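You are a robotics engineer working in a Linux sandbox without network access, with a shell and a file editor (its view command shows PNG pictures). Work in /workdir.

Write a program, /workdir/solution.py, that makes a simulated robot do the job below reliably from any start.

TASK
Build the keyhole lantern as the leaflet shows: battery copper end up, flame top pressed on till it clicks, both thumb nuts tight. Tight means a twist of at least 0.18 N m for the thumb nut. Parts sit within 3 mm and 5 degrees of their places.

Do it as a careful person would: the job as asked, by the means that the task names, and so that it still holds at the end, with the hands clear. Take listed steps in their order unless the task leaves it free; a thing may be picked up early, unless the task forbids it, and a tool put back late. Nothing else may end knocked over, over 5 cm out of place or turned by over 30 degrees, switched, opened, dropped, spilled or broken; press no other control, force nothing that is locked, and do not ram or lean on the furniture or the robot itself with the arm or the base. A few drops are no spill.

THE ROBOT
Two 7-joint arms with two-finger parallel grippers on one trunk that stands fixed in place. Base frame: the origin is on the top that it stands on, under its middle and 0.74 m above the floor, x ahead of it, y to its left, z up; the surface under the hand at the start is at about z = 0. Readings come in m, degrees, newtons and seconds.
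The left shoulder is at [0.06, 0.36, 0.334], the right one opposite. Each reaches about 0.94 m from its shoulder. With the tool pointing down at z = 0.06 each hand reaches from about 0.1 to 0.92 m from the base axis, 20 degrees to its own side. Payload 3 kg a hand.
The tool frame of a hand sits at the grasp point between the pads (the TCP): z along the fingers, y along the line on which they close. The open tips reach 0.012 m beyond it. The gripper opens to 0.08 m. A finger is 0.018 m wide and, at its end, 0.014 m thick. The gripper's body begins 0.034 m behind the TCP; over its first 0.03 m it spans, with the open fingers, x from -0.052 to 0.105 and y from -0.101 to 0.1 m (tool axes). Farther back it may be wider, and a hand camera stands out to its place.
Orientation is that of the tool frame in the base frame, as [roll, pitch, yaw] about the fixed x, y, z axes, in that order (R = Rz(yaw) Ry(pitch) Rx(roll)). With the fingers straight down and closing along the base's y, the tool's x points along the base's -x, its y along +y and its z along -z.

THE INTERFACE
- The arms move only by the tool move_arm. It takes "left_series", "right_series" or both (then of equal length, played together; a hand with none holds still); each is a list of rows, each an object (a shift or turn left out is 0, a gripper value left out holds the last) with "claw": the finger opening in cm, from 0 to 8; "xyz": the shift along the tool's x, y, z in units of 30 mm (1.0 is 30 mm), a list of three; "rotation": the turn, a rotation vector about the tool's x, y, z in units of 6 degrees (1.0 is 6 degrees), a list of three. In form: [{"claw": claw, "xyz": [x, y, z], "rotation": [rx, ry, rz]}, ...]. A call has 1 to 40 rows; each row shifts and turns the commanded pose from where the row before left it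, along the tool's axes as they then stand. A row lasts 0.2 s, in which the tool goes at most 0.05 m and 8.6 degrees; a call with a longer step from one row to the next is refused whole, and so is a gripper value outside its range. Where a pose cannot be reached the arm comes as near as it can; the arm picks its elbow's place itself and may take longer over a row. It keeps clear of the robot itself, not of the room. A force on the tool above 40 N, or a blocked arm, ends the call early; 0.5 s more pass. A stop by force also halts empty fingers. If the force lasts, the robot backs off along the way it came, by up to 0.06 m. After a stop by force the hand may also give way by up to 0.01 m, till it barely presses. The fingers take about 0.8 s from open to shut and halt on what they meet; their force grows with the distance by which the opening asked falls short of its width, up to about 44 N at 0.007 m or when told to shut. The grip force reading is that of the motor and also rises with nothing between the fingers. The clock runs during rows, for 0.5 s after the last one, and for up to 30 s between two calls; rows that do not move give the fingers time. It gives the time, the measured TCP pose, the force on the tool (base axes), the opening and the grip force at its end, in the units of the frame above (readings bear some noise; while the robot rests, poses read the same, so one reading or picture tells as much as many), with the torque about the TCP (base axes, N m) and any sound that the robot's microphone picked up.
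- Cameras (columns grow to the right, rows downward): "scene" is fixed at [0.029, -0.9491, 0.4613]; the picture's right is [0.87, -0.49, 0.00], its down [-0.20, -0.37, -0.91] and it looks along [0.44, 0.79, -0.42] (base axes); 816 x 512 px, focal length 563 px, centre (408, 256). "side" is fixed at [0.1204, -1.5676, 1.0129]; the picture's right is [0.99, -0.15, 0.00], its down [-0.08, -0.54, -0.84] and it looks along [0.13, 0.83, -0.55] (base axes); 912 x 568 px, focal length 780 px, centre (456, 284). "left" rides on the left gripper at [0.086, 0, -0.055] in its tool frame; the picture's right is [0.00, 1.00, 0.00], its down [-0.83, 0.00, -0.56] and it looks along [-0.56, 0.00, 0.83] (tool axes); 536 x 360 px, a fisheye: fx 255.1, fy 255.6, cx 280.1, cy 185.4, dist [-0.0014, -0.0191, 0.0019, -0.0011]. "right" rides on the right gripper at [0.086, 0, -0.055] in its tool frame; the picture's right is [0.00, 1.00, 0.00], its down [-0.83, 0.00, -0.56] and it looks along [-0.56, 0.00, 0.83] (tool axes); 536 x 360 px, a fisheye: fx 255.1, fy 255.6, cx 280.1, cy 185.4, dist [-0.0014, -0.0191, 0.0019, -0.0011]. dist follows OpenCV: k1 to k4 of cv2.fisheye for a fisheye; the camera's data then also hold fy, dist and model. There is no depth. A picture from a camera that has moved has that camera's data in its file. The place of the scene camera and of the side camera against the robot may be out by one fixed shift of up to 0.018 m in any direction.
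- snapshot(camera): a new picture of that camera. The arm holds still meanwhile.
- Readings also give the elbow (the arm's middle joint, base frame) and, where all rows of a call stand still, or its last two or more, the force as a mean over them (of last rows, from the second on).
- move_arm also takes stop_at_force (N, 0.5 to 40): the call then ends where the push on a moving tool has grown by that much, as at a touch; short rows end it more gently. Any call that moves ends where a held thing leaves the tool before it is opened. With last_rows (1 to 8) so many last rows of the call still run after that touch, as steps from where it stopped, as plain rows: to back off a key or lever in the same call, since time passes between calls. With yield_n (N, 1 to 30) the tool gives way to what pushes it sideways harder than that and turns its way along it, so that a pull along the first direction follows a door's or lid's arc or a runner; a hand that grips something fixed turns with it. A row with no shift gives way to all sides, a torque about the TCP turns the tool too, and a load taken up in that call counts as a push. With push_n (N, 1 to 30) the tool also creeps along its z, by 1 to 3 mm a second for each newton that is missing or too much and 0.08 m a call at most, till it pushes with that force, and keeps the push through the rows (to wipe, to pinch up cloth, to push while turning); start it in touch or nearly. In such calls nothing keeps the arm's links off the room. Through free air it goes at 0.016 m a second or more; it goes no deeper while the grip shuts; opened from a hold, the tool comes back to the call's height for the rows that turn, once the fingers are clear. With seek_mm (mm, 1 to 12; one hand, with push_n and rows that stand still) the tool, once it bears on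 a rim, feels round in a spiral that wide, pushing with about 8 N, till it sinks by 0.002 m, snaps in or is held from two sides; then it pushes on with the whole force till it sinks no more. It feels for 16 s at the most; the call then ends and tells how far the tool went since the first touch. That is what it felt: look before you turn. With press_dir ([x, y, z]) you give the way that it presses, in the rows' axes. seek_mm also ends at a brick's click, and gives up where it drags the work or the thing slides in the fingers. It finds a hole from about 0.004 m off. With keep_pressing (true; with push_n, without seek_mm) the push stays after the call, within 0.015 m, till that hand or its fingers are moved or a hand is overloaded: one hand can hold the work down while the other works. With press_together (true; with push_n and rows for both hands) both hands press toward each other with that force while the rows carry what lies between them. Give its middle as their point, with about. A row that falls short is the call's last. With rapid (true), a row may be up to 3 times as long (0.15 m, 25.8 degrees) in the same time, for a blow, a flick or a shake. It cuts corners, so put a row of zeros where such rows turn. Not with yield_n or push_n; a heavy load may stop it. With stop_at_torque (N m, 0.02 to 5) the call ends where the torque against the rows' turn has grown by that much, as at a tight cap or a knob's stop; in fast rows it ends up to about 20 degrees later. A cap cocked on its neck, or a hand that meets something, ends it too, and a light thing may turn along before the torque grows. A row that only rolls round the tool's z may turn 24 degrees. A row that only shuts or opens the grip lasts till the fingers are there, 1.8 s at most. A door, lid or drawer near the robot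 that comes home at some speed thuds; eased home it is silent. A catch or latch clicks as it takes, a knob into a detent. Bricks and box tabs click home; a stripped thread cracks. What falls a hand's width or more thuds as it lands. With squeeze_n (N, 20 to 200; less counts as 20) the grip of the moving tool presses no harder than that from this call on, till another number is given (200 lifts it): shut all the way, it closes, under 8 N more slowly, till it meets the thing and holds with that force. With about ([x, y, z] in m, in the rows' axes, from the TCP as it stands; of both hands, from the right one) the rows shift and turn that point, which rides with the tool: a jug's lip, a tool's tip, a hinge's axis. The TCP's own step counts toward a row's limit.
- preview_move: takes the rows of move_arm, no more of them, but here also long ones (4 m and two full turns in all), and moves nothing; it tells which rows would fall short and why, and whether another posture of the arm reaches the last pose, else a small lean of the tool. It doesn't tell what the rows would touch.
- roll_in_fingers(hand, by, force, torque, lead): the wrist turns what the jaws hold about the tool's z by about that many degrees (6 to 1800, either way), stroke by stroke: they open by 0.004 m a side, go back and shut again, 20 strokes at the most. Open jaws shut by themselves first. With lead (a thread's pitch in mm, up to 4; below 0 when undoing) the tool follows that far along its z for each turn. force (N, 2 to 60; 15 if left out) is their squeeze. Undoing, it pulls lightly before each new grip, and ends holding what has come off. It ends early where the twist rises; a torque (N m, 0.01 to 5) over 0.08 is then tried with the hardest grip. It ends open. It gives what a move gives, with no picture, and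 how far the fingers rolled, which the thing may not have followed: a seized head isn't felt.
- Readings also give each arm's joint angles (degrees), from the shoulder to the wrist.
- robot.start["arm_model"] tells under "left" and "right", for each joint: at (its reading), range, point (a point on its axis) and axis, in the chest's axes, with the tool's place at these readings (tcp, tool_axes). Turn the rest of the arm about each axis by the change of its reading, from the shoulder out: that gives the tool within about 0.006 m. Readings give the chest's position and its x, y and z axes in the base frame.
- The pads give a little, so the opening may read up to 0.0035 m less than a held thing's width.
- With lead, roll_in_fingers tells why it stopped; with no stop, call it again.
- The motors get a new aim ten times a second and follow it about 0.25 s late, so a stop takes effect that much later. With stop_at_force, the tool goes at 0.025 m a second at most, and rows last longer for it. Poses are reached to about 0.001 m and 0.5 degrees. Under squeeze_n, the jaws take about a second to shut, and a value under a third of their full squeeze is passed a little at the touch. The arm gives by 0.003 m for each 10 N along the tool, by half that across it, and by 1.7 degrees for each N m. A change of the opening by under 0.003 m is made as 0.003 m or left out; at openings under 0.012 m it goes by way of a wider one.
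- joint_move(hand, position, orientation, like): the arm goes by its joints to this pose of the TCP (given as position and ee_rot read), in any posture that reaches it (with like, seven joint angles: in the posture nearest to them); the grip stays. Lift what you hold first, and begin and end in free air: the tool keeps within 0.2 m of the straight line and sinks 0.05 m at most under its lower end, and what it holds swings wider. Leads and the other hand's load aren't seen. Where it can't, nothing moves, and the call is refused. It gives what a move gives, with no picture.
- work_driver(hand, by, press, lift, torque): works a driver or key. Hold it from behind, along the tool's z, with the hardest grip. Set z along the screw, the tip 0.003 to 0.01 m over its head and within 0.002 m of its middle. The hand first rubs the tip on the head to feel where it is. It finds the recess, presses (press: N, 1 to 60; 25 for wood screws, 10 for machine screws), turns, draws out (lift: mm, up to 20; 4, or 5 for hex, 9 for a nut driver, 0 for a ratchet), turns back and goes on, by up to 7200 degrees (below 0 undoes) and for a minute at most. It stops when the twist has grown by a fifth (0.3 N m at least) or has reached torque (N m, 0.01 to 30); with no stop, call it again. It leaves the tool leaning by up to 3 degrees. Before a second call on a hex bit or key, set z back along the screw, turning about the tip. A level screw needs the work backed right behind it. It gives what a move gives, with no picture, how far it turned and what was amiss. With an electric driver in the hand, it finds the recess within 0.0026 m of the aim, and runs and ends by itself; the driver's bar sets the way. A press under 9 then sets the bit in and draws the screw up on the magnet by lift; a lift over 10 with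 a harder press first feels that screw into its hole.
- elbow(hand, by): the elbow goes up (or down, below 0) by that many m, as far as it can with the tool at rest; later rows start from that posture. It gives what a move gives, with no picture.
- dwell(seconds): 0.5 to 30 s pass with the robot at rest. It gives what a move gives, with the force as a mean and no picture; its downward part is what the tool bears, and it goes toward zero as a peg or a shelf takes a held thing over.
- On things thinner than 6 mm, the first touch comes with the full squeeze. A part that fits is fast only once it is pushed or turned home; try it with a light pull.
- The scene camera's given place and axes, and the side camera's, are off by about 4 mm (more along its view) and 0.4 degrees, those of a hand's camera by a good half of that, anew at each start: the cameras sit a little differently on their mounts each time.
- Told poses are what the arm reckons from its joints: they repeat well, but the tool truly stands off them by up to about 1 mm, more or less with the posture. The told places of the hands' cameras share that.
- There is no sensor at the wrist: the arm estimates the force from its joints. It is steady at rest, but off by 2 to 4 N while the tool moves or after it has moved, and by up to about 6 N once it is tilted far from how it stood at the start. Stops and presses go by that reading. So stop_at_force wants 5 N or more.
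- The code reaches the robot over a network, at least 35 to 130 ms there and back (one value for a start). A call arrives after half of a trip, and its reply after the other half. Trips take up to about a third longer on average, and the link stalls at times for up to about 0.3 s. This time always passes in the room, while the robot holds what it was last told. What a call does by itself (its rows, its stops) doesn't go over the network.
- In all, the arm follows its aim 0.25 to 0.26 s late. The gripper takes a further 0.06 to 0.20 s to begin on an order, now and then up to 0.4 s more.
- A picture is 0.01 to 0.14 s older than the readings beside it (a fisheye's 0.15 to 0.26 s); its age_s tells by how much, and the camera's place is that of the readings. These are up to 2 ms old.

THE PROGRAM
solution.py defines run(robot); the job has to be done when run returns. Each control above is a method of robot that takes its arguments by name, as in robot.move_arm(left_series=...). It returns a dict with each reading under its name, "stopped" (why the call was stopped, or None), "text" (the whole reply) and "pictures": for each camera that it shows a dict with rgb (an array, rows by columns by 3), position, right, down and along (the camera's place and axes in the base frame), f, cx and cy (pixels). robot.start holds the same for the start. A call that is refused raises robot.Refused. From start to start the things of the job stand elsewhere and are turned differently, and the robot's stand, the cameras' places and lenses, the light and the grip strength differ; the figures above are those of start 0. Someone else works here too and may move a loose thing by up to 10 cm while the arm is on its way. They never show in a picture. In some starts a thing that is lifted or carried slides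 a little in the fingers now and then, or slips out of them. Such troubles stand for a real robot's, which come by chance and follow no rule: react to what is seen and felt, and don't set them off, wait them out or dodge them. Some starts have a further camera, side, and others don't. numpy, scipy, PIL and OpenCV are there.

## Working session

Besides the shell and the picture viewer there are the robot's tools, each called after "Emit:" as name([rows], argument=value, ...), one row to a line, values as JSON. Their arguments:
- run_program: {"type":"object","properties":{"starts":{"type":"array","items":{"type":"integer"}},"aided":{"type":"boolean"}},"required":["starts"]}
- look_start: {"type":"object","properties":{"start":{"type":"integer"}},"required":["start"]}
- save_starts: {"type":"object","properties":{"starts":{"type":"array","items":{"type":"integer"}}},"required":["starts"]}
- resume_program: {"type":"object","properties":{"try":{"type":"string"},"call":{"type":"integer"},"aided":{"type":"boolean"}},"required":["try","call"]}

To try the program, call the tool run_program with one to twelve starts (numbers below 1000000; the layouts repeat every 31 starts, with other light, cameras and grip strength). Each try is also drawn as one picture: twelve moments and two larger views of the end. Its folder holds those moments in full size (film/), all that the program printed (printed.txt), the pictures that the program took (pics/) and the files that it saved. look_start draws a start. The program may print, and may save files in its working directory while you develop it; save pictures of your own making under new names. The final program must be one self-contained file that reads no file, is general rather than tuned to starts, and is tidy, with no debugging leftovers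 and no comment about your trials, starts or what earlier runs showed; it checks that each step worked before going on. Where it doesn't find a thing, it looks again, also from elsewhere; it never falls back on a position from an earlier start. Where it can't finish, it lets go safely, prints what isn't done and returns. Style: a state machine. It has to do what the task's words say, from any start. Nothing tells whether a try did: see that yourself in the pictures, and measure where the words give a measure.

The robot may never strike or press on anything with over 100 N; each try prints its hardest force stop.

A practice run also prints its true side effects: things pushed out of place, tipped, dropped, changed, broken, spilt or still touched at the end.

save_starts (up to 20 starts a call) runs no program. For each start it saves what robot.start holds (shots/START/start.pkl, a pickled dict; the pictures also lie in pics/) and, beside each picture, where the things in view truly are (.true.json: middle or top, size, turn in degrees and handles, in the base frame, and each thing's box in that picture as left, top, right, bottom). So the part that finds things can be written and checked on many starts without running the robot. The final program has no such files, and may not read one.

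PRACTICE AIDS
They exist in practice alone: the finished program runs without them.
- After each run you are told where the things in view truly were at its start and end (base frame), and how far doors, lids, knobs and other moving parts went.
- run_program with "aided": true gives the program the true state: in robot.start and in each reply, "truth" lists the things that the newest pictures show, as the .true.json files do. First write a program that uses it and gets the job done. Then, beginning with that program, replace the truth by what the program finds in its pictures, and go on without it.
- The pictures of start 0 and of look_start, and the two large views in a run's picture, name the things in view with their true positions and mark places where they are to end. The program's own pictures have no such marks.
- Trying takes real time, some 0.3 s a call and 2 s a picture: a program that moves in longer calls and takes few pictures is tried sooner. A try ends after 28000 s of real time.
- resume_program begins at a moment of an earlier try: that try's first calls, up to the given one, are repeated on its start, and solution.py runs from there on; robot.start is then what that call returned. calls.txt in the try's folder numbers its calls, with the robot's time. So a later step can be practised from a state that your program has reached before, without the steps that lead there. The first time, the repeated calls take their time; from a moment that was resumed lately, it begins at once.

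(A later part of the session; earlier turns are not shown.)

```bash
cd /workdir && cat src/70_builder.py
```

```text
# ---------------------------------------------------------------- the job

LENS = shift(0.0856, 0.0, -0.0546)
LOOKOUTS = ((0.27, 0.50, 20, -30), (0.20, 0.52, 70, -25), (0.40, 0.28, -50, -30), (0.20, 0.14, -20, -30), (0.42, 0.04, -110, -30))
NO_LOAD = np.zeros((0, 3))
SIDESTEPS = ((0, 0, 0), (0.05, -0.06, 35), (-0.03, 0.06, -35))      # how the lookouts move when a part is not found
FEELERS = ((0, 0), (1.3, 0), (0, 1.3), (-1.3, 0), (0, -1.3))       # millimetres to the side at which a fit is tried again
PATIENCE = 8        # how many setbacks a step may have
PITCH = 1.0         # millimetres that a nut goes down in one turn
TIGHT = 0.2         # N m; a little over what the leaflet asks for
NUT_SQUEEZE = 36    # N; the pads slip on the nut before its thread can come to harm
BRINK = 3 * MM      # how far above its fit a part gets its last look


class State(Enum):
    WITHDRAW = auto()
    SURVEY = auto()
    CHOOSE = auto()
    APPROACH = auto()
    GRASP = auto()
    CARRY = auto()
    ALIGN = auto()
    INSERT = auto()
    RETRY = auto()
    PRESS = auto()
    ENGAGE = auto()
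    SCREW = auto()
    TIGHTEN = auto()
    RELEASE = auto()
    TAMP = auto()
    CHECK = auto()
    RECOVER = auto()
    FINISH = auto()
    END = auto()


class Builder:
    """The state machine: each state is the method of its name, and returns the next state."""

    def __init__(self, robot):
        self.link = Link(robot)
        self.arms = [Arm(self.link, side) for side in ('left', 'right')]
        self.world = World()
        self.planner = Planner(self.world, self.arms)
        self.steps = leaflet_steps()
        self.plan = None
        self.visit = None       # the way down that the working hand is on
        self.views = []
        self.offset = np.eye(4)     # how the hand stands against the lantern, compared with its readings
        self.fastened = set()       # the steps whose parts have clicked or are tight
        self.setbacks = Counter()
        self.vain_surveys = 0

    @property
    def step(self):
        return next((step for step in self.steps if step not in self.world.built), None)

    def run(self, state=State.WITHDRAW):
        while state is not State.END:
            dbg(state.name, self.plan.part.kind.name if self.plan else '')
            try:
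                state = getattr(self, state.name.lower())()
            except Trouble as trouble:
                dbg('TROUBLE', trouble)
                print(f'{state.name.lower()}: {trouble}')
                self.setbacks[self.step] += 1
                state = State.RECOVER if self.setbacks[self.step] < PATIENCE + 4 else State.END
        undone = [step.name for step in self.steps if step not in self.world.built or self.is_slack(step)]
        print('Not done: ' + ', '.join(undone) if undone else 'The lantern is built.')

    def is_slack(self, step):
        return step.kind in (FLAME, NUT) and step not in self.fastened

    # ------------------------------------------------------------ moving about

    def room(self, arm):
        other = next(other for other in self.arms if other is not arm)
        return Room(self.world, arm, other, other.joints)

    def travel(self, arm, target, posture, load=NO_LOAD):
        legs = self.room(arm).route(arm.joints, posture, np.vstack([hand_shape(round(arm.opening, 2)).hull, load]))
        for leg in legs[:-1]:
            arm.swing(arm.chain.tools(leg)[0], leg)
        arm.swing(target, posture)

    def arrive(self, arm, visit, load=NO_LOAD):
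        """Goes to the visit's gate, and tells whether the arm can go on from there."""
        try:
            self.travel(arm, visit.gate, visit.posture, load)
            if arm.can_play(visit.stages[1:]):
                self.visit = visit
                return True
        except Refusal as refusal:
            dbg('   refused', refusal)
        dbg('   barred')
        arm.barred.append(visit.tool)
        return False

    def leave(self):
        """Takes the working hand back up through the gate that it came by."""
        if self.visit:
            arm, knee, gate = self.plan.arm, self.visit.knee, self.visit.gate
            arm.move(raised(arm.aim, max(knee[2, 3] - arm.aim[2, 3], 0)), raised(gate, max(CRUISE + 0.02 - gate[2, 3], 0)))
            self.visit = None

    def park(self, arms):
        for arm in arms:
            if distance(arm.tool, arm.berth) > 0.01:
                self.travel(arm, arm.berth, arm.berth_posture)

    # ------------------------------------------------------------ looking

    def withdraw(self):
        """Draws both hands up and away from the wall, which they may start close to."""
        for arm in self.arms:
            inward = (arm.chain.shoulder - arm.aim[:3, 3])[:2]
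            back = unit(inward) * np.clip(np.linalg.norm(inward) - 0.36, 0.0, 0.3)
            arm.move(shift(*back / 3, 0.38 - arm.aim[2, 3]) @ arm.aim, shift(*back, 0.42 - arm.aim[2, 3]) @ arm.aim)
        return State.SURVEY

    def survey(self):
        views, lookouts = [], np.add(LOOKOUTS, [*SIDESTEPS[self.vain_surveys % len(SIDESTEPS)], 0])
        for arm in self.arms:
            self.park(other for other in self.arms if other is not arm)
            tools = np.array([shift(x, y * arm.outward, 0.41) @ hand_down(yaw * arm.outward, pitch) @ inverse(LENS)
                              for x, y, yaw, pitch in lookouts])
            postures, reached = arm.chain.postures(tools)
            usable = reached & (self.room(arm).wide_gaps(postures, tools, hand_shape(OPEN).hull) > 0.03)
            dbg('lookouts', usable)
            own = []
            arm.grip(OPEN)
            for tool, posture in zip(tools[usable], postures[usable]):
                self.travel(arm, tool, posture)
                own.append(arm.look())
            if not self.world.base:
                arm.camera.align(own)
                arm.camera.balance(own)
            views += own
        self.world.take_stock(views, self.step)
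        dbg('stock', [(thing.kind.name, show(thing.pose)) for thing in self.world.things[1:]])
        dbg('mounts', [tw(arm.camera.mount) for arm in self.arms])
        return State.CHOOSE

    # ------------------------------------------------------------ taking a part up

    def choose(self):
        step, world = self.step, self.world
        if step is None or self.setbacks[step] >= PATIENCE:
            return State.FINISH
        for part in world.loose:
            if world.sits(part, step) and not self.is_slack(step):
                world.loose.remove(part)
                world.built[step] = part
                return State.CHOOSE
        self.plan = self.planner.next_plan(step) if world.base else None
        if self.plan is None:
            self.vain_surveys += 1
            for arm in self.arms:
                arm.barred.clear()
            raise Trouble(f'no way found to bring the {step.name}')
        self.vain_surveys = 0
        dbg('plan', self.plan.goal.name, self.plan.arm.side, show(self.plan.pick.tool), round(self.plan.cost, 1))
        return State.APPROACH

    def approach(self):
        plan, arm, part = self.plan, self.plan.arm, self.plan.part
        part.pose = plan.pick.tool @ inverse(plan.reach)
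        self.park(other for other in self.arms if other is not arm)
        if not self.arrive(arm, plan.pick):
            return State.CHOOSE
        arm.move(plan.pick.knee, raised(plan.pick.tool, 0.05), opening=open_for(part.kind, 6))
        self.views = [arm.look()]
        self.locate(part)
        return State.GRASP

    def locate(self, part):
        before = part.pose
        score = self.world.refit(part, self.views)
        dbg('   located', tw(inverse(before) @ part.pose), round(score, 2), truth_of(part))
        if score < 0.25:
            raise Trouble(f'the {part.kind.name} is not where it was')

    def grasp(self):
        plan, arm, part = self.plan, self.plan.arm, self.plan.part
        arm.move(raised(part.pose @ plan.reach, 0.045))
        for height in (8 * MM, 0.0):
            if arm.feel(raised(part.pose @ plan.reach, height)):
                arm.barred.append(plan.pick.tool)
                raise Trouble(f'the hand met something on its way to the {part.kind.name}')
            if height:
                self.views.append(arm.look())
                self.locate(part)
        arm.grip(0)
        dbg('   width', arm.opening, arm.reading('finger_force'), arm.reading('ft_force'))
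        if not self.holding():
            raise Trouble(f'the fingers did not close on the {part.kind.name}')
        miss = twist_between(np.eye(4), inverse(arm.tool) @ part.pose @ plan.reach)
        plan.grip = nudged(np.eye(4), miss * [1, 0, 1, 0, 1, 0]) @ plan.grip
        plan.origin = part.pose
        self.world.loose.remove(part)
        dbg('   gripped', np.round(miss * [1000, 1000, 1000, 57, 57, 57], 2), probe(self))
        self.leave()
        return State.CARRY

    # ------------------------------------------------------------ bringing it to its seat

    def carry(self):
        plan, arm = self.plan, self.plan.arm
        plan.place = placing(self.room(arm), plan.part.kind, plan.grip, plan.seat, plan.goal)
        dbg('   place', show(plan.place.tool), round(plan.place.cost, 1))
        if plan.place.cost > Planner.LIMIT:
            raise Trouble(f'no way to put the {plan.part.kind.name} down')
        if not self.arrive(arm, plan.place, transform(plan.grip, plan.part.kind.shape.hull)):
            return State.CARRY
        self.offset = np.eye(4)
        self.world.tried.add(plan.goal)
        return State.ALIGN

    def tool_at(self, height, yaw=0.0):
        """The tool pose that holds the part this high above its seat, and turned by the yaw."""
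        plan = self.plan
        seat = self.world.seat(plan.goal) if plan.goal in self.steps else plan.seat
        twin = min(plan.part.kind.twins(seat), key=lambda twin: angle_between(twin, plan.place.tool @ plan.grip))
        return inverse(self.offset) @ raised(twin, height) @ turn('z', yaw) @ inverse(plan.grip)

    def holding(self):
        """Whether the fingers are shut on something as wide as the part."""
        arm = self.plan.arm
        return arm.reading('finger_force') > 8 and abs(arm.opening - (self.plan.part.kind.width - 1) * MM) < 2.5 * MM

    def sight(self):
        """Measures how the part lies in the fingers and where the hand stands against the lantern."""
        plan, arm, part, world = self.plan, self.plan.arm, self.plan.part, self.world
        view = arm.look()
        if not self.holding():
            raise Trouble(f'the {part.kind.name} has slipped out of the fingers')
        plan.grip = seen_grip(part.shape, plan.grip, view, world.things)
        part.pose = view.tool @ plan.grip
        dbg('   sighted', truth_of(part))
        if plan.goal in self.steps:
            self.register(view, [*world.things, part], [world.built[guide] for guide in plan.goal.guides])

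    def register(self, view, scene, loose):
        unknowns = [Unknown(view, 'drift', spread(1.0, 0.1)), *(resting(thing, spread((0.4, 0.4, 0.2), (0.2, 0.2, 0.5))) for thing in loose)]
        told = view.pose
        fit(self.world.lantern, [view], scene, unknowns, (4, 3, 2))
        self.offset = view.pose @ inverse(told)
        dbg('   drift', np.round((self.offset @ view.tool - view.tool)[:3, 3] * 1000, 2), tw(view.drift)[3:], [np.round(u.twist * [1000, 1000, 1000, 57, 57, 57], 1) for u in unknowns[1:]])

    def align(self):
        plan, arm, goal = self.plan, self.plan.arm, self.plan.goal
        depth = goal.depth * MM
        arm.move(plan.place.knee, self.tool_at(depth + goal.hover * MM) @ shift(-goal.aside * MM))
        self.sight()
        arm.move(self.tool_at(depth + goal.hover * MM))
        met = arm.feel(self.tool_at(depth + 3 * BRINK))
        if not met and not goal.aside:
            self.sight()
        if met or arm.feel(self.tool_at(depth + BRINK)):
            raise Trouble(f'the {plan.part.kind.name} met something above its seat')
        return State.ENGAGE if goal.twist else State.INSERT

    def height_left(self):
        return self.plan.arm.tool[2, 3] - self.tool_at(0.0)[2, 3]

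    def insert(self):
        arm, goal = self.plan.arm, self.plan.goal
        self.link.sounds = ''
        short = goal.short(self.tool_at(0.0))
        arm.feel(self.tool_at(short or -2 * MM), 8, 2 * MM if goal.depth < 30 else 4 * MM)
        dbg('   inserted', self.plan.misses, round(self.height_left() * 1000, 1), round(short * 1000, 1), tw(inverse(self.tool_at(0.0)) @ arm.tool), probe(self))
        if self.height_left() > short + goal.slack * MM:
            return State.RETRY
        return State.PRESS if goal.kind is FLAME and goal in self.steps else State.RELEASE

    def retry(self):
        """Lifts a part that has missed its fit, sights it anew and tries a little to one side."""
        plan, arm, depth = self.plan, self.plan.arm, self.plan.goal.depth * MM
        if plan.misses == len(FEELERS):
            raise Trouble(f'the {plan.goal.name} does not go in')
        arm.move(raised(arm.aim, depth + 4 * BRINK - self.height_left()), self.tool_at(depth + 4 * BRINK))
        self.sight()
        self.offset = self.offset @ shift(*np.multiply(FEELERS[plan.misses], MM))
        plan.misses += 1
        arm.feel(self.tool_at(depth + BRINK))
        return State.ENGAGE if plan.goal.twist else State.INSERT

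    def press(self):
        arm = self.plan.arm
        for push in (24, 30, 30):
            arm.play([arm.aim] * 10, push_n=push, press_dir=(arm.aim[:3, :3].T @ -UP).tolist())
            dbg('   pressed', push, round(self.height_left() * 1000, 1), arm.reading('ft_force'), self.link.sounds)
            arm.aim = arm.tool
            if 'snap' in self.link.sounds or 'click' in self.link.sounds:
                self.fastened.add(self.plan.goal)
                return State.RELEASE
        raise Trouble('the flame top does not click')

    def engage(self):
        """Sets the nut on the tip of its rod and starts it. From then on it is not lifted, as the lantern would come along."""
        plan, arm, goal = self.plan, self.plan.arm, self.plan.goal
        height = (goal.depth - 1.2) * MM
        arm.feel(self.tool_at(height), 12, 0.7 * MM)
        dbg('   set on', tw(inverse(self.tool_at(0.0)) @ arm.tool), arm.reading('ft_force'), probe(self))
        if self.height_left() > (goal.depth + goal.slack) * MM:
            return State.RETRY
        plan.origin = None
        arm.move(*(self.tool_at(height, yaw) for yaw in np.linspace(0, -goal.twist, 9)[1:]))
        arm.grip(open_for(NUT, 2.5))
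        plan.grip, plan.misses, plan.thread = inverse(NUT.hold(*NUT.holds[0])), 0, goal.depth
        return State.SCREW

    def surround(self, roll):
        """Puts the open fingers round the nut on its rod, rolled by so many degrees."""
        plan, arm = self.plan, self.plan.arm
        target = self.tool_at(max((plan.thread - 1) * MM, plan.goal.short(self.tool_at(0.0))), -roll)
        if distance(arm.tool, target) > 0.8 * MM or angle_between(arm.tool, target) > 2:
            arm.aim = arm.tool
            arm.move(target, opening=open_for(NUT, 2.5))

    def screw(self):
        """Runs the nut down what is left of its thread, in strokes short enough to keep off the handle."""
        plan, arm, goal = self.plan, self.plan.arm, self.plan.goal
        stroke = 2 * goal.twist
        while plan.thread > 0:
            self.surround(-goal.twist)
            arm.roll(stroke, 0, squeeze_n=NUT_SQUEEZE)
            if not self.holding():
                raise Trouble(f'the {goal.name} has left its rod')
            arm.roll(-stroke, open_for(NUT, 2.5), squeeze_n=200)
            plan.thread -= PITCH * stroke / 360
        return State.TIGHTEN

    def tighten(self):
        """Tries the nut with the twist that it has to bear. If it gives, it gets another turn."""
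        plan, arm = self.plan, self.plan.arm
        self.surround(-25)
        if arm.wrench(50, TIGHT, PITCH):
            self.fastened.add(plan.goal)
        elif plan.misses < plan.goal.depth / PITCH:
            plan.thread, plan.misses = PITCH, plan.misses + 1
            return State.SCREW
        dbg('   tight', plan.goal in self.fastened, plan.misses, probe(self))
        return State.RELEASE

    def release(self):
        plan, arm = self.plan, self.plan.arm
        plan.seat = self.offset @ self.tool_at(0.0) @ plan.grip
        arm.grip(open_for(plan.part.kind, 4), squeeze_n=200)
        arm.move(raised(arm.aim, 0.045))
        return State.CHECK

    def check(self):
        """Sees that the part sits in its seat. If it stands too high, it gets tamped or screwed down once more."""
        plan, arm, world = self.plan, self.plan.arm, self.world
        view, kind = arm.look(), plan.part.kind
        if plan.goal in self.steps:
            self.register(view, [*world.things, Thing(kind.shape, plan.seat)], [])
        part, score = world.best_of(kind, [plan.seat], [view], spread(1, (0.4, 0.4, 1)))
        if score < World.PLAIN:
            poses = [raised(where, up * MM) for up in (0, 4, 8, 12, 18, 24) for where in [plan.seat, *leanings(plan.seat)[::5]]]
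            other, better = world.best_of(kind, poses, [view], LEANING)
            dbg('   else', round(score, 2), round(better, 2), other and tw(inverse(plan.seat) @ other.pose))
            if better > max(score + 0.15, World.SURE):
                part, score = other, better
        if score < 0.25:
            raise Trouble(f'the {kind.name} is not seen where it was put')
        dbg('   checked', tw(inverse(plan.seat) @ part.pose), round(score, 2), truth_of(part))
        plan.part.pose = part.pose
        aside, above = np.linalg.norm((part.pose - plan.seat)[:2, 3]), (part.pose - plan.seat)[2, 3]
        if plan.goal not in self.steps:
            world.loose.append(plan.part)
        elif max(aside, above) < SNUG:
            world.built[plan.goal] = plan.part
        elif aside < SNUG and not plan.mended:
            plan.mended, plan.thread = True, min(above / MM, plan.goal.depth)
            return State.SCREW if plan.goal.twist else State.TAMP
        else:
            world.loose.append(plan.part)
            raise Trouble(f'the {plan.goal.name} does not sit in its place')
        self.leave()
        return State.SURVEY if plan.returning else State.CHOOSE

    def tamp(self):
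        """Pushes the part home with shut fingers, a little to the inside so as to keep off the rods."""
        plan, arm, part = self.plan, self.plan.arm, self.plan.part
        top = transform(inverse(self.offset) @ plan.seat, UP * part.shape.crown)
        inward = 0.1 * (self.world.base.pose[:3, 3] - top)[:2]
        tool = shift(*inward) @ shift(*top) @ hand_down(heading(-arm.aim[:3, 0])) @ shift(z=-12 * MM)
        lookout = arm.aim
        arm.move(raised(tool, 0.04))
        arm.grip(0)
        arm.feel(raised(tool, -6 * MM), 18, 2 * MM)
        dbg('   tamped', arm.opening, round((arm.tool - tool)[2, 3] * 1000, 1))
        arm.move(raised(tool, 0.04), lookout)
        arm.grip(open_for(part.kind, 4))
        return State.CHECK

    def recover(self):
        """Gets the hand clear. A part that it still holds goes back to where it came from."""
        plan = self.plan
        if plan and plan.origin is not None and self.holding():
            if not plan.returning:
                plan.seat, plan.misses, plan.returning = plan.origin, 0, True
                plan.goal = Step(plan.part.kind.name, plan.part.kind, None, 0 if plan.part.kind.stands else 16)
                self.leave()
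                return State.CARRY
            plan.arm.feel(raised(plan.arm.aim, -tip_height(plan.arm.aim)))
        if plan:
            plan.arm.grip(max(plan.arm.opening, open_for(plan.part.kind, 4)), squeeze_n=200)
            self.leave()
        self.plan = None
        return State.SURVEY if self.setbacks[self.step] < PATIENCE else State.FINISH

    def finish(self):
        self.park(self.arms)
        return State.END


def run(robot):
    Builder(robot).run()
```

```bash
cd /workdir && cat src/25_kit.py src/38_world.py src/40_arms.py
```

```text
@dataclass(frozen=True, eq=False)
class Kind:
    """A sort of thing, with the ways to hold it and the ways in which it may lie (millimetres)."""
    name: str
    shape: Shape
    symmetry: int = 1                   # like looks in one turn about its upright; 0 if round
    count: int = 1
    width: float = 0.0                  # between the pads
    holds: tuple = ()                   # grasp points, as (x, z)
    facings: tuple = (0,)               # headings of the hand on it, apart from its symmetry
    rolls: tuple = (0,)                 # sideways leans of the hand, which the part follows as the fingers close
    fallen: tuple = ()                  # turns that lay it down
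    stands: bool = True                 # whether it can be stood on the bench

    @staticmethod
    def hold(x, z, facing=0, pitch=0):
        """The tool's pose at a grasp point, in the thing's frame."""
        return shift(x * MM, 0, z * MM) @ hand_down(facing, pitch)

    def twins(self, where):
        """The poses in which it looks and fits as in the given one."""
        return [where @ turn('z', yaw) for yaw in np.arange(0, 360, 360 / (self.symmetry or 24))]


ON_SIDE, ON_HEAD = turn('y', 90), turn('x', 180)
BENCH = Kind('bench', bench_shape())
BASE = Kind('base', base_shape(), symmetry=2)
RACK = Kind('rack', rack_shape(), symmetry=2)
TRAY = Kind('tray', tray_shape(), symmetry=2)
BLOCK = Kind('block', block_shape(), symmetry=4)
DISH = Kind('dish', dish_shape(), symmetry=0, width=59, holds=((0, 17.5),))
BODY = Kind('candle body', body_shape(), symmetry=0, width=36, holds=((0, 32), (0, 38)), fallen=(ON_SIDE,))
BATTERY = Kind('battery', battery_shape(), symmetry=0, width=14, holds=((0, 46), (0, 52), (0, 36)), fallen=(ON_SIDE,))
FLAME = Kind('flame top', flame_shape(), symmetry=0, width=36, holds=((0, 16),), fallen=(ON_SIDE,))
TUBE = Kind('amber tube', tube_shape(), symmetry=0, width=51, holds=((0, 84), (0, 92)), fallen=(ON_SIDE,))
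POST = Kind('post', post_shape(), count=4, width=24, holds=((0, 130), (0, 141)), facings=(0, 90, 180, 270), stands=False,
            fallen=tuple(ON_SIDE @ turn('z', yaw) for yaw in (0, 90, 180, 270)))
PANEL = Kind('panel', panel_shape(), symmetry=2, count=4, width=8, holds=((0, 112), (-19, 112), (19, 112)), stands=False)
ROOF = Kind('roof', roof_shape(), symmetry=2, width=44, holds=((0, 26.5),), facings=(90,))
HANDLE = Kind('handle', handle_shape(), symmetry=2, width=22, holds=((0, 48), (0, 53)), rolls=(0, -7, 7, -14, 14))
NUT = Kind('thumb nut', nut_shape(), symmetry=0, count=2, width=26, holds=((0, 15),), fallen=(ON_SIDE,))

LOOSE_KINDS = (ROOF, TRAY, HANDLE, TUBE, POST, PANEL, DISH, BLOCK, BODY, FLAME, NUT, BATTERY)
RACK_SLOTS = ([(POST, shift(x * MM, y * MM, 12 * MM)) for x in (-24, -84) for y in (-40, 40)]
              + [(PANEL, shift(55 * MM, y * MM, 8 * MM)) for y in (-63, -21, 21, 63)])


@dataclass(frozen=True, eq=False)
class Step:
    """One line of the leaflet: a part and its seat on the base (millimetres)."""
    name: str
    kind: Kind
    place: tuple
    depth: float                # how far it slides, from where it has to fit down to its seat
    yaw: float = 0.0
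    guides: tuple = ()          # the steps whose parts take it
    hover: float = 22.0         # the height over that fit from which it is lined up
    aside: float = 0.0          # how far back it is held for a look at the seat that it would hide
    floor: float = 0.0          # how low the fingertips may go; the part slides the rest of the way
    slack: float = 2.0          # how far above its seat it may stop and yet be in
    twist: float = 0.0          # how far the hand can turn to either side to screw it down

    @property
    def seat(self):
        return shift(*np.multiply(self.place, MM)) @ turn('z', self.yaw)

    def short(self, tool):
        """How far the hand has to stay above the pose that would seat the part."""
        return max(self.floor * MM - tip_height(tool), 0.0)


def leaflet_steps():
    dish = Step('dish', DISH, (0, 0, 18), 4)
    body = Step('candle body', BODY, (0, 0, 22), 6, guides=(dish,))
    battery = Step('battery', BATTERY, (0, 0, 26), 38, guides=(body,), floor=66, slack=12)
    flame = Step('flame top', FLAME, (0, 0, 64), 13, guides=(body,), slack=6)
    tube = Step('amber tube', TUBE, (0, 0, 28), 5, guides=(dish,), hover=85)
    corners = [(-1, -1), (1, -1), (1, 1), (-1, 1)]
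    posts = [Step(f'post {n + 1}', POST, (i * SOCKET, j * SOCKET, DECK - 14), 14, 90 * n, slack=6)
             for n, (i, j) in enumerate(corners)]
    panels = [Step(f'panel {n + 1}', PANEL, (*np.add(first.place, second.place)[:2] / 2, DECK), 130, 90 * n,
                   guides=(first, second), hover=18, floor=137 if n % 2 else 129, slack=15)
              for n, (first, second) in enumerate(zip(posts, posts[1:] + posts[:1]))]
    roof = Step('roof', ROOF, (0, 0, 152), ROD_TOP - 152, aside=75, slack=6)
    handle = Step('handle', HANDLE, (0, 0, 164), ROD_TOP - 164)
    nuts = [Step(f'thumb nut {n + 1}', NUT, (side * ROD_X, 0, 172), ROD_TOP - 172, floor=178, slack=1.3, twist=50)
            for n, side in enumerate(SIDES)]
    return [dish, body, battery, flame, tube, *posts, *panels, roof, handle, *nuts]


# ---------------------------------------------------------------- what stands where

RESTING = spread((5, 5, 0.3), (0.05, 0.05, 3))
LEANING = spread((2, 2, 1), (1.5, 1.5, 2))
SNUG = 2.5 * MM     # how near its seat a part has to be seen
LEAFLET = Shape(box((-2, 60), 425, (0, 306)))


def resting(thing, freedom=RESTING):
    """The thing's pose as an unknown that is free along the bench's axes, however the thing lies."""
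    return Unknown(thing, 'pose', freedom, pose(rotation=thing.pose[:3, :3].T))


def leanings(where):
    return [where @ turn(axis, angle) for axis in 'xy' for angle in (-6, -4, -2, 2, 4, 6)]


def merit(thing, views, scene):
    """How well the views bear the thing out: from about 0.4 up it is there, under 0.3 it is not."""
    return edge_support(thing, views, scene) * min(1.0, colour_support(thing, views, scene) / 0.65)


class World:
    """What the robot believes to stand on the bench."""

    SURE, PLAIN = 0.4, 0.55

    def __init__(self):
        self.stand = Thing(stand_shape(), np.eye(4))
        self.bench = self.base = None
        self.loose = []
        self.built = {}
        self.tried = set()      # the steps whose parts have been brought to their seats

    @property
    def lantern(self):
        return [self.base, *self.built.values()] if self.base else []

    @property
    def things(self):
        return [self.stand, *self.lantern, *self.loose]

    @property
    def walls(self):
        """The wall and the leaflet; until they are seen, the nearest that they could be."""
        poses = [self.bench.pose] if self.bench else [turn('z', yaw) @ shift(0.48) for yaw in (-16, 16)]
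        return [Thing(shape, where @ tilt) for where in poses
                for shape, tilt in ((BENCH.shape, np.eye(4)), (LEAFLET, turn('y', 29)))]

    def missing(self, kind):
        return kind.count - sum(thing.kind is kind for thing in self.things)

    def on_bench(self, where, margin=0.0):
        x, y, _ = transform(inverse(self.bench.pose), where[:3, 3])
        return -0.62 + margin < x < 0.19 - margin and abs(y) < 0.64 - margin

    def is_free(self, thing):
        """Whether it takes up no room that is known to be taken."""
        cores = transform(thing.pose, thing.shape.core)
        return all(np.mean(other.gap(cores) < (-4 * MM if other is self.base else 0)) < 0.25 for other in self.things[1:])

    def candidates(self, kind, stances, overhead):
        """The likeliest places on the bench for a thing of the kind, in any of the stances."""
        for stance in stances:
            points = transform(stance, kind.shape.skin)
            model = Thing(kind.shape, shift(*-points[:, :2].mean(axis=0), -points[:, 2].min()) @ stance)
            period = 360 if lean(stance) > 1 else 360 / kind.symmetry if kind.symmetry else 1
            yaws = np.arange(0, period, min(12.0, 0.5 / np.ptp(points[:, :2], axis=0).max()))
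            yield from overhead.places(model, yaws, 4, lambda where: self.on_bench(where) and self.is_free(replace(model, pose=where)))

    def best_of(self, kind, poses, views, freedom=RESTING):
        """The thing that the views bear out best, fitted from each of the poses, and its merit."""
        found = []
        for where in poses:
            thing = Thing(kind.shape, where, kind)
            fit([thing], views, self.things, [resting(thing, freedom)], (4, 3, 2))
            if self.is_free(thing):
                found.append((thing, merit(thing, views, self.things)))
        return max(found, key=lambda pair: pair[1], default=(None, 0.0))

    def refit(self, thing, views):
        """Fits a loose thing where it was seen before, upright or else leaning, and gives its merit."""
        self.loose.remove(thing)
        before = thing.pose
        fit([thing], views, self.things, [resting(thing, spread((3, 3, 0.7), (0.05, 0.05, 2)))], (8, 4, 2))
        score = merit(thing, views, self.things)
        if score < self.PLAIN:
            leaning, better = self.best_of(thing.kind, leanings(before), views, LEANING)
            dbg('   leaning', round(score, 2), round(better, 2), leaning and show(leaning.pose))
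            if better > max(score + 0.15, self.SURE):
                thing.pose, score = leaning.pose, better
        self.loose.append(thing)
        return score

    def search(self, kind, overhead, step):
        """Looks for one more thing of the kind: in the rack, at the step's seat, standing on the bench, or else fallen."""
        slots = [rack.pose @ slot for rack in self.loose if rack.kind is RACK for owner, slot in RACK_SLOTS if owner is kind]
        slots = [where for slot in slots if self.is_free(Thing(kind.shape, slot)) for where in (slot, *leanings(slot))]
        if step in self.tried and step.kind is kind:
            slots += [raised(self.seat(step), up * MM) for up in np.arange(0, step.depth + 4, 3)]
        for poses in (slots, *(self.candidates(kind, stances, overhead) for stances in ([np.eye(4)] * kind.stands, kind.fallen))):
            thing, score = self.best_of(kind, poses, overhead.views)
            dbg('search', kind.name, round(score, 2), thing and show(thing.pose))
            if score > self.SURE:
                return thing
        return None

    def find_fixtures(self, overhead):
        """Finds the bench by its leaflet, and the base on it; they also show how the cameras are mounted."""
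        views = overhead.views
        poses = overhead.places(Thing(BENCH.shape, np.eye(4)), np.arange(-30, 30, 0.75), 3, lambda where: where[0, 3] > 0.3)
        benches = [Thing(BENCH.shape, where, BENCH) for where in poses]
        for bench in benches:
            fit([bench], views, [], [resting(bench)], (8, 4, 2))
        self.bench = max(benches, key=lambda bench: edge_support(bench, views, []), default=None)
        if self.bench:
            self.base, _ = self.best_of(BASE, self.candidates(BASE, [np.eye(4)], overhead), views)
        if self.base:
            self.adjust(views)
            dbg('fixtures', show(self.bench.pose), edge_support(self.bench, views, []), show(self.base.pose), merit(self.base, views, []))
        if not self.base or min(edge_support(self.bench, views, []), merit(self.base, views, [])) < 0.3:
            self.bench = self.base = None

    def find_rack(self, overhead):
        """Finds the rack along with the posts and panels in it, which hide much of it."""
        def stocked(where):
            rack = Thing(RACK.shape, where, RACK)
            parts = [Thing(kind.shape, where @ slot, kind) for kind, slot in RACK_SLOTS if self.missing(kind)]
            fit([rack], views, self.things + parts, [resting(rack)], (4, 3, 2))
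            for part in parts:
                part.pose = rack.pose @ inverse(where) @ part.pose
            scores = [merit(thing, views, self.things + [rack, *parts]) for thing in (rack, *parts)]
            dbg('rack', show(rack.pose), np.round(scores, 2))
            return sorted(zip(scores, (rack, *parts)), key=lambda pair: -pair[0])

        views = overhead.views
        poses = [twin for where in itertools.islice(self.candidates(RACK, [np.eye(4)], overhead), 2) for twin in RACK.twins(where)]
        for score, thing in max(map(stocked, poses), key=lambda pairs: sum(score for score, _ in pairs), default=[]):
            if score > 0.25 and self.missing(thing.kind):
                self.loose.append(thing)

    def adjust(self, views):
        """Fits the things and the cameras' mounts to all the views at once."""
        things = [self.bench, *self.things[1:]]
        free = [self.bench, *self.loose] if self.built else things
        unknowns = [Unknown(camera, 'mount', MOUNTING) for camera in {view.camera for view in views}]
        unknowns += [resting(thing, spread((3, 3, 0.1), (0.03, 0.03, 2))) for thing in free]
        fit(things, views, self.things, unknowns, (3, 2, 2), fingers=True)

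    def take_stock(self, views, step):
        """Keeps the things that the views bear out, and looks for the others."""
        overhead = Overhead(views)
        if not self.base:
            self.find_fixtures(overhead)
        if not self.base:
            return
        merits = {thing: self.refit(thing, views) for thing in list(self.loose)}
        dbg('merits', [(thing.kind.name, round(score, 2)) for thing, score in merits.items()])
        self.loose = [thing for thing in self.loose if merits[thing] > self.PLAIN]
        if self.missing(RACK):
            self.find_rack(overhead)
        for kind in LOOSE_KINDS:
            while self.missing(kind) and (thing := self.search(kind, overhead, step)):
                self.loose.append(thing)
        for thing, score in merits.items():
            if score > 0.25 and self.missing(thing.kind) and self.is_free(thing):
                self.loose.append(thing)
        self.adjust(views)

    def sits(self, part, step):
        """Whether the part is where the step wants it."""
        seats = step.kind.twins(self.seat(step))
        return part.kind is step.kind and distance(part.pose, seats[0]) < SNUG and any(
            lean(part.pose) < 3 and angle_between(part.pose, seat) < 8 for seat in seats)

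    def seat(self, step):
        """Where the step's part belongs, following the parts that take it as they truly stand."""
        seat = self.base.pose @ step.seat
        if not step.guides:
            return seat
        points = np.array([[transform(where, [0, 0, (step.place[2] + step.depth - guide.place[2]) * MM])
                            for where in (self.base.pose @ guide.seat, self.built[guide].pose)] for guide in step.guides])
        meant, found = points[:, 0], points[:, 1]
        skew = wrap(heading(found[-1] - found[0]) - heading(meant[-1] - meant[0]))
        return shift(*(found - meant).mean(axis=0)[:2]) @ seat @ turn('z', skew)


# ---------------------------------------------------------------- the arms

class Trouble(Exception):
    """A step did not work out; the message says how."""


class Refusal(Trouble):
    """The robot would not make a move, and has not stirred."""


class Chain:
    """The kinematics of one arm, for many postures at once (joint angles in degrees)."""

    def __init__(self, model, chest):
        self.rest = np.array(model['at'], float)
        self.limits = np.array(model['range'], float)
        self.points = transform(chest, model['point'])
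        self.axes = unit(np.array(model['axis'], float)) @ chest[:3, :3].T
        self.tool = chest @ pose(model['tcp'], Rotation.from_matrix(np.array(model['tool_axes']).T).as_matrix())
        self.screws = np.zeros((7, 1, 4, 4))
        self.screws[:, 0, :3, :3] = np.cross(np.eye(3), self.axes[:, None])
        self.screws[:, 0, :3, 3] = np.cross(self.points, self.axes)
        self.shoulder = self.points[0]
        shoulder, _, upper, elbow, _, wrist, _ = self.points
        fore = self.axes[4] * np.sign(self.axes[4] @ (wrist - elbow))
        inward = -np.sign(shoulder[1]) * self.axes[5]
        knuckle = self.tool[:3, 3] - 0.207 * self.tool[:3, 2]
        balls = ([(1, shoulder + s * self.axes[1], 0.06) for s in (-0.065, 0, 0.065)]
                 + [(2, shoulder + s * (upper - shoulder), 0.06) for s in (0.25, 0.5, 0.75, 0.95)]
                 + [(3, elbow + s * self.axes[3], 0.06) for s in (-0.055, 0.055)]
                 + [(5, wrist - back * fore + out * inward, radius) for back, out, radius in (
                     (0.36, 0, 0.06), (0.3, 0, 0.06), (0.24, 0.01, 0.06), (0.18, 0.05, 0.05), (0.12, 0.075, 0.042),
                     (0.06, 0.085, 0.042), (0, 0.08, 0.055), (0, 0.04, 0.055))]
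                 + [(6, wrist, 0.054), (6, (wrist + knuckle) / 2, 0.052), (6, knuckle, 0.05)]
                 + [(7, transform(self.tool, place), 0.055) for place in (
                     (0, 0, -0.01), (0, -0.065, -0.09), (0, 0.065, -0.09), (0.07, 0, -0.075))])
        self.ball_links, self.ball_centres, self.ball_radii = (np.array(column) for column in zip(*balls))

    def links(self, joints):
        """How each link has moved from the rest posture; the first is the fixed foot."""
        angles = np.radians(np.atleast_2d(joints) - self.rest).T[..., None, None]
        steps = np.eye(4) + np.sin(angles) * self.screws + (1 - np.cos(angles)) * (self.screws @ self.screws)
        return np.stack(list(itertools.accumulate(steps, np.matmul, initial=0 * steps[0] + np.eye(4))), axis=1)

    def tools(self, joints):
        return self.links(joints)[:, 7] @ self.tool

    def balls(self, joints):
        links = self.links(joints)[:, self.ball_links]
        return np.einsum('nbij,bj->nbi', links[..., :3, :3], self.ball_centres) + links[..., :3, 3]

    def slack(self, joints):
        """Degrees left to the nearest joint limit; the elbow's count threefold, as it works close to its end."""
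        room = np.minimum(joints - self.limits[:, 0], self.limits[:, 1] - joints)
        return (room * [1, 1, 1, 3, 1, 1, 1]).min(axis=-1)

    def solve(self, targets, seeds, rounds=18, settle=0.0):
        """Postures near the seeds that reach the targets, and whether each does; settle eases the wrist and elbow."""
        joints = np.array(np.broadcast_to(seeds, (len(targets), 7)), float)
        low, high = self.limits.T
        for left in reversed(range(rounds)):
            links = self.links(joints)
            tools = links[:, 7] @ self.tool
            miss = np.hstack([(targets[:, :3, 3] - tools[:, :3, 3]) * 4, Rotation.from_matrix(
                targets[:, :3, :3] @ tools[:, :3, :3].transpose(0, 2, 1)).as_rotvec()])
            axes = (links[:, :7, :3, :3] @ self.axes[..., None])[..., 0]
            points = (links[:, :7, :3, :3] @ self.points[..., None])[..., 0] + links[:, :7, :3, 3]
            jacobian = np.concatenate([np.cross(axes, tools[:, None, :3, 3] - points) * 4, axes], axis=2)
            wish = np.radians(np.maximum(low + 12 - joints, 0) - np.maximum(joints - high + 12, 0)) * 0.6
            wish -= settle * np.radians(joints) * [0, 0, 1, 0, 1, 0, 0]
            wish *= left > 2
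            rest = miss - np.einsum('nk,nki->ni', wish, jacobian)
            gram = jacobian.transpose(0, 2, 1) @ jacobian + 0.002 * np.eye(6)
            step = wish + (jacobian @ np.linalg.solve(gram, rest[..., None]))[..., 0]
            step /= np.maximum(1, np.abs(step).max(axis=1, keepdims=True) / 0.4)
            joints = np.clip(joints + np.degrees(step), low, high)
        return joints, np.linalg.norm(miss, axis=1) < 0.006

    def postures(self, targets):
        """The easiest posture for each target, elbow up and facing it, and whether it reaches."""
        seeds = np.tile([0.0, 0.0, 0.0, 125.0, 0.0, 55.0, 0.0], (len(targets), 1))
        wrists = targets[:, :3, 3] - 0.2 * targets[:, :3, 2] - self.shoulder
        seeds[:, 0] = np.degrees(np.arctan2(wrists[:, 1], wrists[:, 0])) * np.sign(self.axes[0, 2])
        links = self.links(seeds)[:, 7]
        left = targets[:, :3, :3] @ (links @ self.tool)[:, :3, :3].transpose(0, 2, 1)
        quaternions = Rotation.from_matrix(left).as_quat()
        roll = 2 * np.arctan2((quaternions[:, :3] * (links[:, :3, :3] @ self.axes[6])).sum(axis=1), quaternions[:, 3])
        middle = self.limits[6].mean()
        seeds[:, 6] = np.clip(middle + wrap(np.degrees(roll) - middle), *self.limits[6])
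        return self.solve(targets, seeds, settle=0.3)


def glide(start, end, step=0.03, swing=7.0):
    """Poses on the straight way from start to end, no farther apart than the step and the swing."""
    spin = rotation_vector(inverse(start) @ end)
    count = int(np.ceil(max(distance(start, end) / step, np.degrees(np.linalg.norm(spin)) / swing, 1)))
    return [shift(*share * (end - start)[:3, 3]) @ nudged(start, np.concatenate([np.zeros(3), share * spin]))
            for share in np.arange(1, count + 1) / count]


class Link:
    """The line to the robot, and its latest readings."""

    def __init__(self, robot):
        self.robot = robot
        self.readings = robot.start
        self.sounds = ''

    def call(self, control, **arguments):
        try:
            reply = getattr(self.robot, control)(**arguments)
        except self.robot.Refused as refusal:
            raise Refusal(f'{control} was refused: {refusal}') from None
        self.readings = {**self.readings, **reply}
        self.sounds += str(reply.get('heard') or '')
        return reply


class Arm:
    """One arm with its hand and camera. Its aim is the pose last commanded, which the rows build on."""

    def __init__(self, link, side):
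        self.link, self.side = link, side
        start = link.readings
        chest = pose(start['chest position'], np.array(start['chest axes'], float).T)
        self.chain = Chain(start['arm_model'][side], chest)
        self.camera = Camera()
        self.aim = self.tool
        self.outward = np.sign(self.chain.shoulder[1])
        self.berth = shift(0.15, 0.78 * self.outward, 0.38) @ hand_down(30 * self.outward)
        self.berth_posture = self.chain.postures(self.berth[None])[0][0]
        self.barred = []
        self.lens_places = []

    def is_barred(self, tool):
        """Whether the pose is much like one that the arm has failed to get to."""
        return any(distance(tool, other) < 0.02 and angle_between(tool, other) < 14 for other in self.barred)

    def reading(self, name):
        return np.array(self.link.readings[f'{self.side}_{name}'], float)

    @property
    def tool(self):
        return pose(self.reading('position'), Rotation.from_euler('xyz', self.reading('ee_rot'), degrees=True).as_matrix())

    @property
    def joints(self):
        return self.reading('joint angles')

    @property
    def opening(self):
        return float(self.reading('width'))

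    def rows(self, poses):
        twists = [twist_between(before, after) for before, after in zip([self.aim, *poses], poses)]
        return [{'xyz': (twist[:3] / 0.03).tolist(), 'rotation': (np.degrees(twist[3:]) / 6).tolist()} for twist in twists]

    def play(self, poses, opening=None, **options):
        """Runs through the poses and returns the last reply; a stop ends the run."""
        for first in range(0, len(poses), 40):
            batch = poses[first:first + 40]
            rows = self.rows(batch)
            if opening is not None:
                rows[0]['claw'] = opening * 100
            reply = self.link.call('move_arm', **{f'{self.side}_series': rows}, **options)
            self.aim = batch[-1]
            if reply['stopped'] or distance(self.aim, self.tool) > 4 * MM or angle_between(self.aim, self.tool) > 2:
                self.aim = self.tool
                break
        return reply

    def way(self, targets):
        return [between for pair in zip([self.aim, *targets], targets) for between in glide(*pair)]

    def move(self, *targets, **options):
        """Goes straight from pose to pose, and must not be stopped."""
        if stopped := self.play(self.way(targets), **options)['stopped']:
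            raise Trouble(stopped)

    def feel(self, target, force=10, pace=5 * MM):
        """Feels its way straight to the target, and tells whether it met something."""
        reply = self.play(glide(self.aim, target, pace), stop_at_force=force)
        if 'leant' in reply['text']:
            self.barred.append(target)
            raise Trouble(f'the {self.side} arm touched something')
        return bool(reply['stopped'])

    def can_play(self, targets):
        """Whether the robot says that it can go straight from pose to pose."""
        poses = self.way(targets)
        sparse = poses[::-1][::int(np.ceil(len(poses) / 40))][::-1]
        return 'fall short' not in self.link.call('preview_move', **{f'{self.side}_series': self.rows(sparse)})['text']

    def swing(self, target, like):
        """Goes to the pose by the joints, in the posture nearest to the given one."""
        reply = self.link.call('joint_move', hand=self.side, position=target[:3, 3].tolist(), like=like.tolist(),
                               orientation=Rotation.from_matrix(target[:3, :3]).as_euler('xyz', degrees=True).tolist())
        self.aim = target if distance(target, self.tool) < 4 * MM else self.tool
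        if reply['stopped']:
            raise Trouble(reply['stopped'])

    def grip(self, opening, **options):
        return self.play([self.aim], opening, **options)

    def roll(self, degrees, opening, **options):
        """Sets the fingers, and then turns the hand about them."""
        angles = np.linspace(0, degrees, 2 + int(abs(degrees) / 21))
        if stopped := self.play([self.aim @ turn('z', angle) for angle in angles], opening, **options)['stopped']:
            raise Trouble(stopped)

    def wrench(self, degrees, torque, pitch):
        """Turns what lies between the fingers, and tells whether it stood fast against the torque."""
        reply = self.link.call('roll_in_fingers', hand=self.side, by=degrees, force=20, torque=torque, lead=pitch)
        self.aim = self.tool
        return 'torque asked' in (reply['stopped'] or '')

    def look(self):
        self.link.call('dwell', seconds=0.5)
        picture = self.link.call('snapshot', camera=self.side)['pictures'][self.side]
        self.lens_places.append(inverse(self.tool) @ told_pose(picture))
        return View(picture, self.camera, told_pose(picture) @ inverse(mean_pose(self.lens_places)), self.opening)
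```

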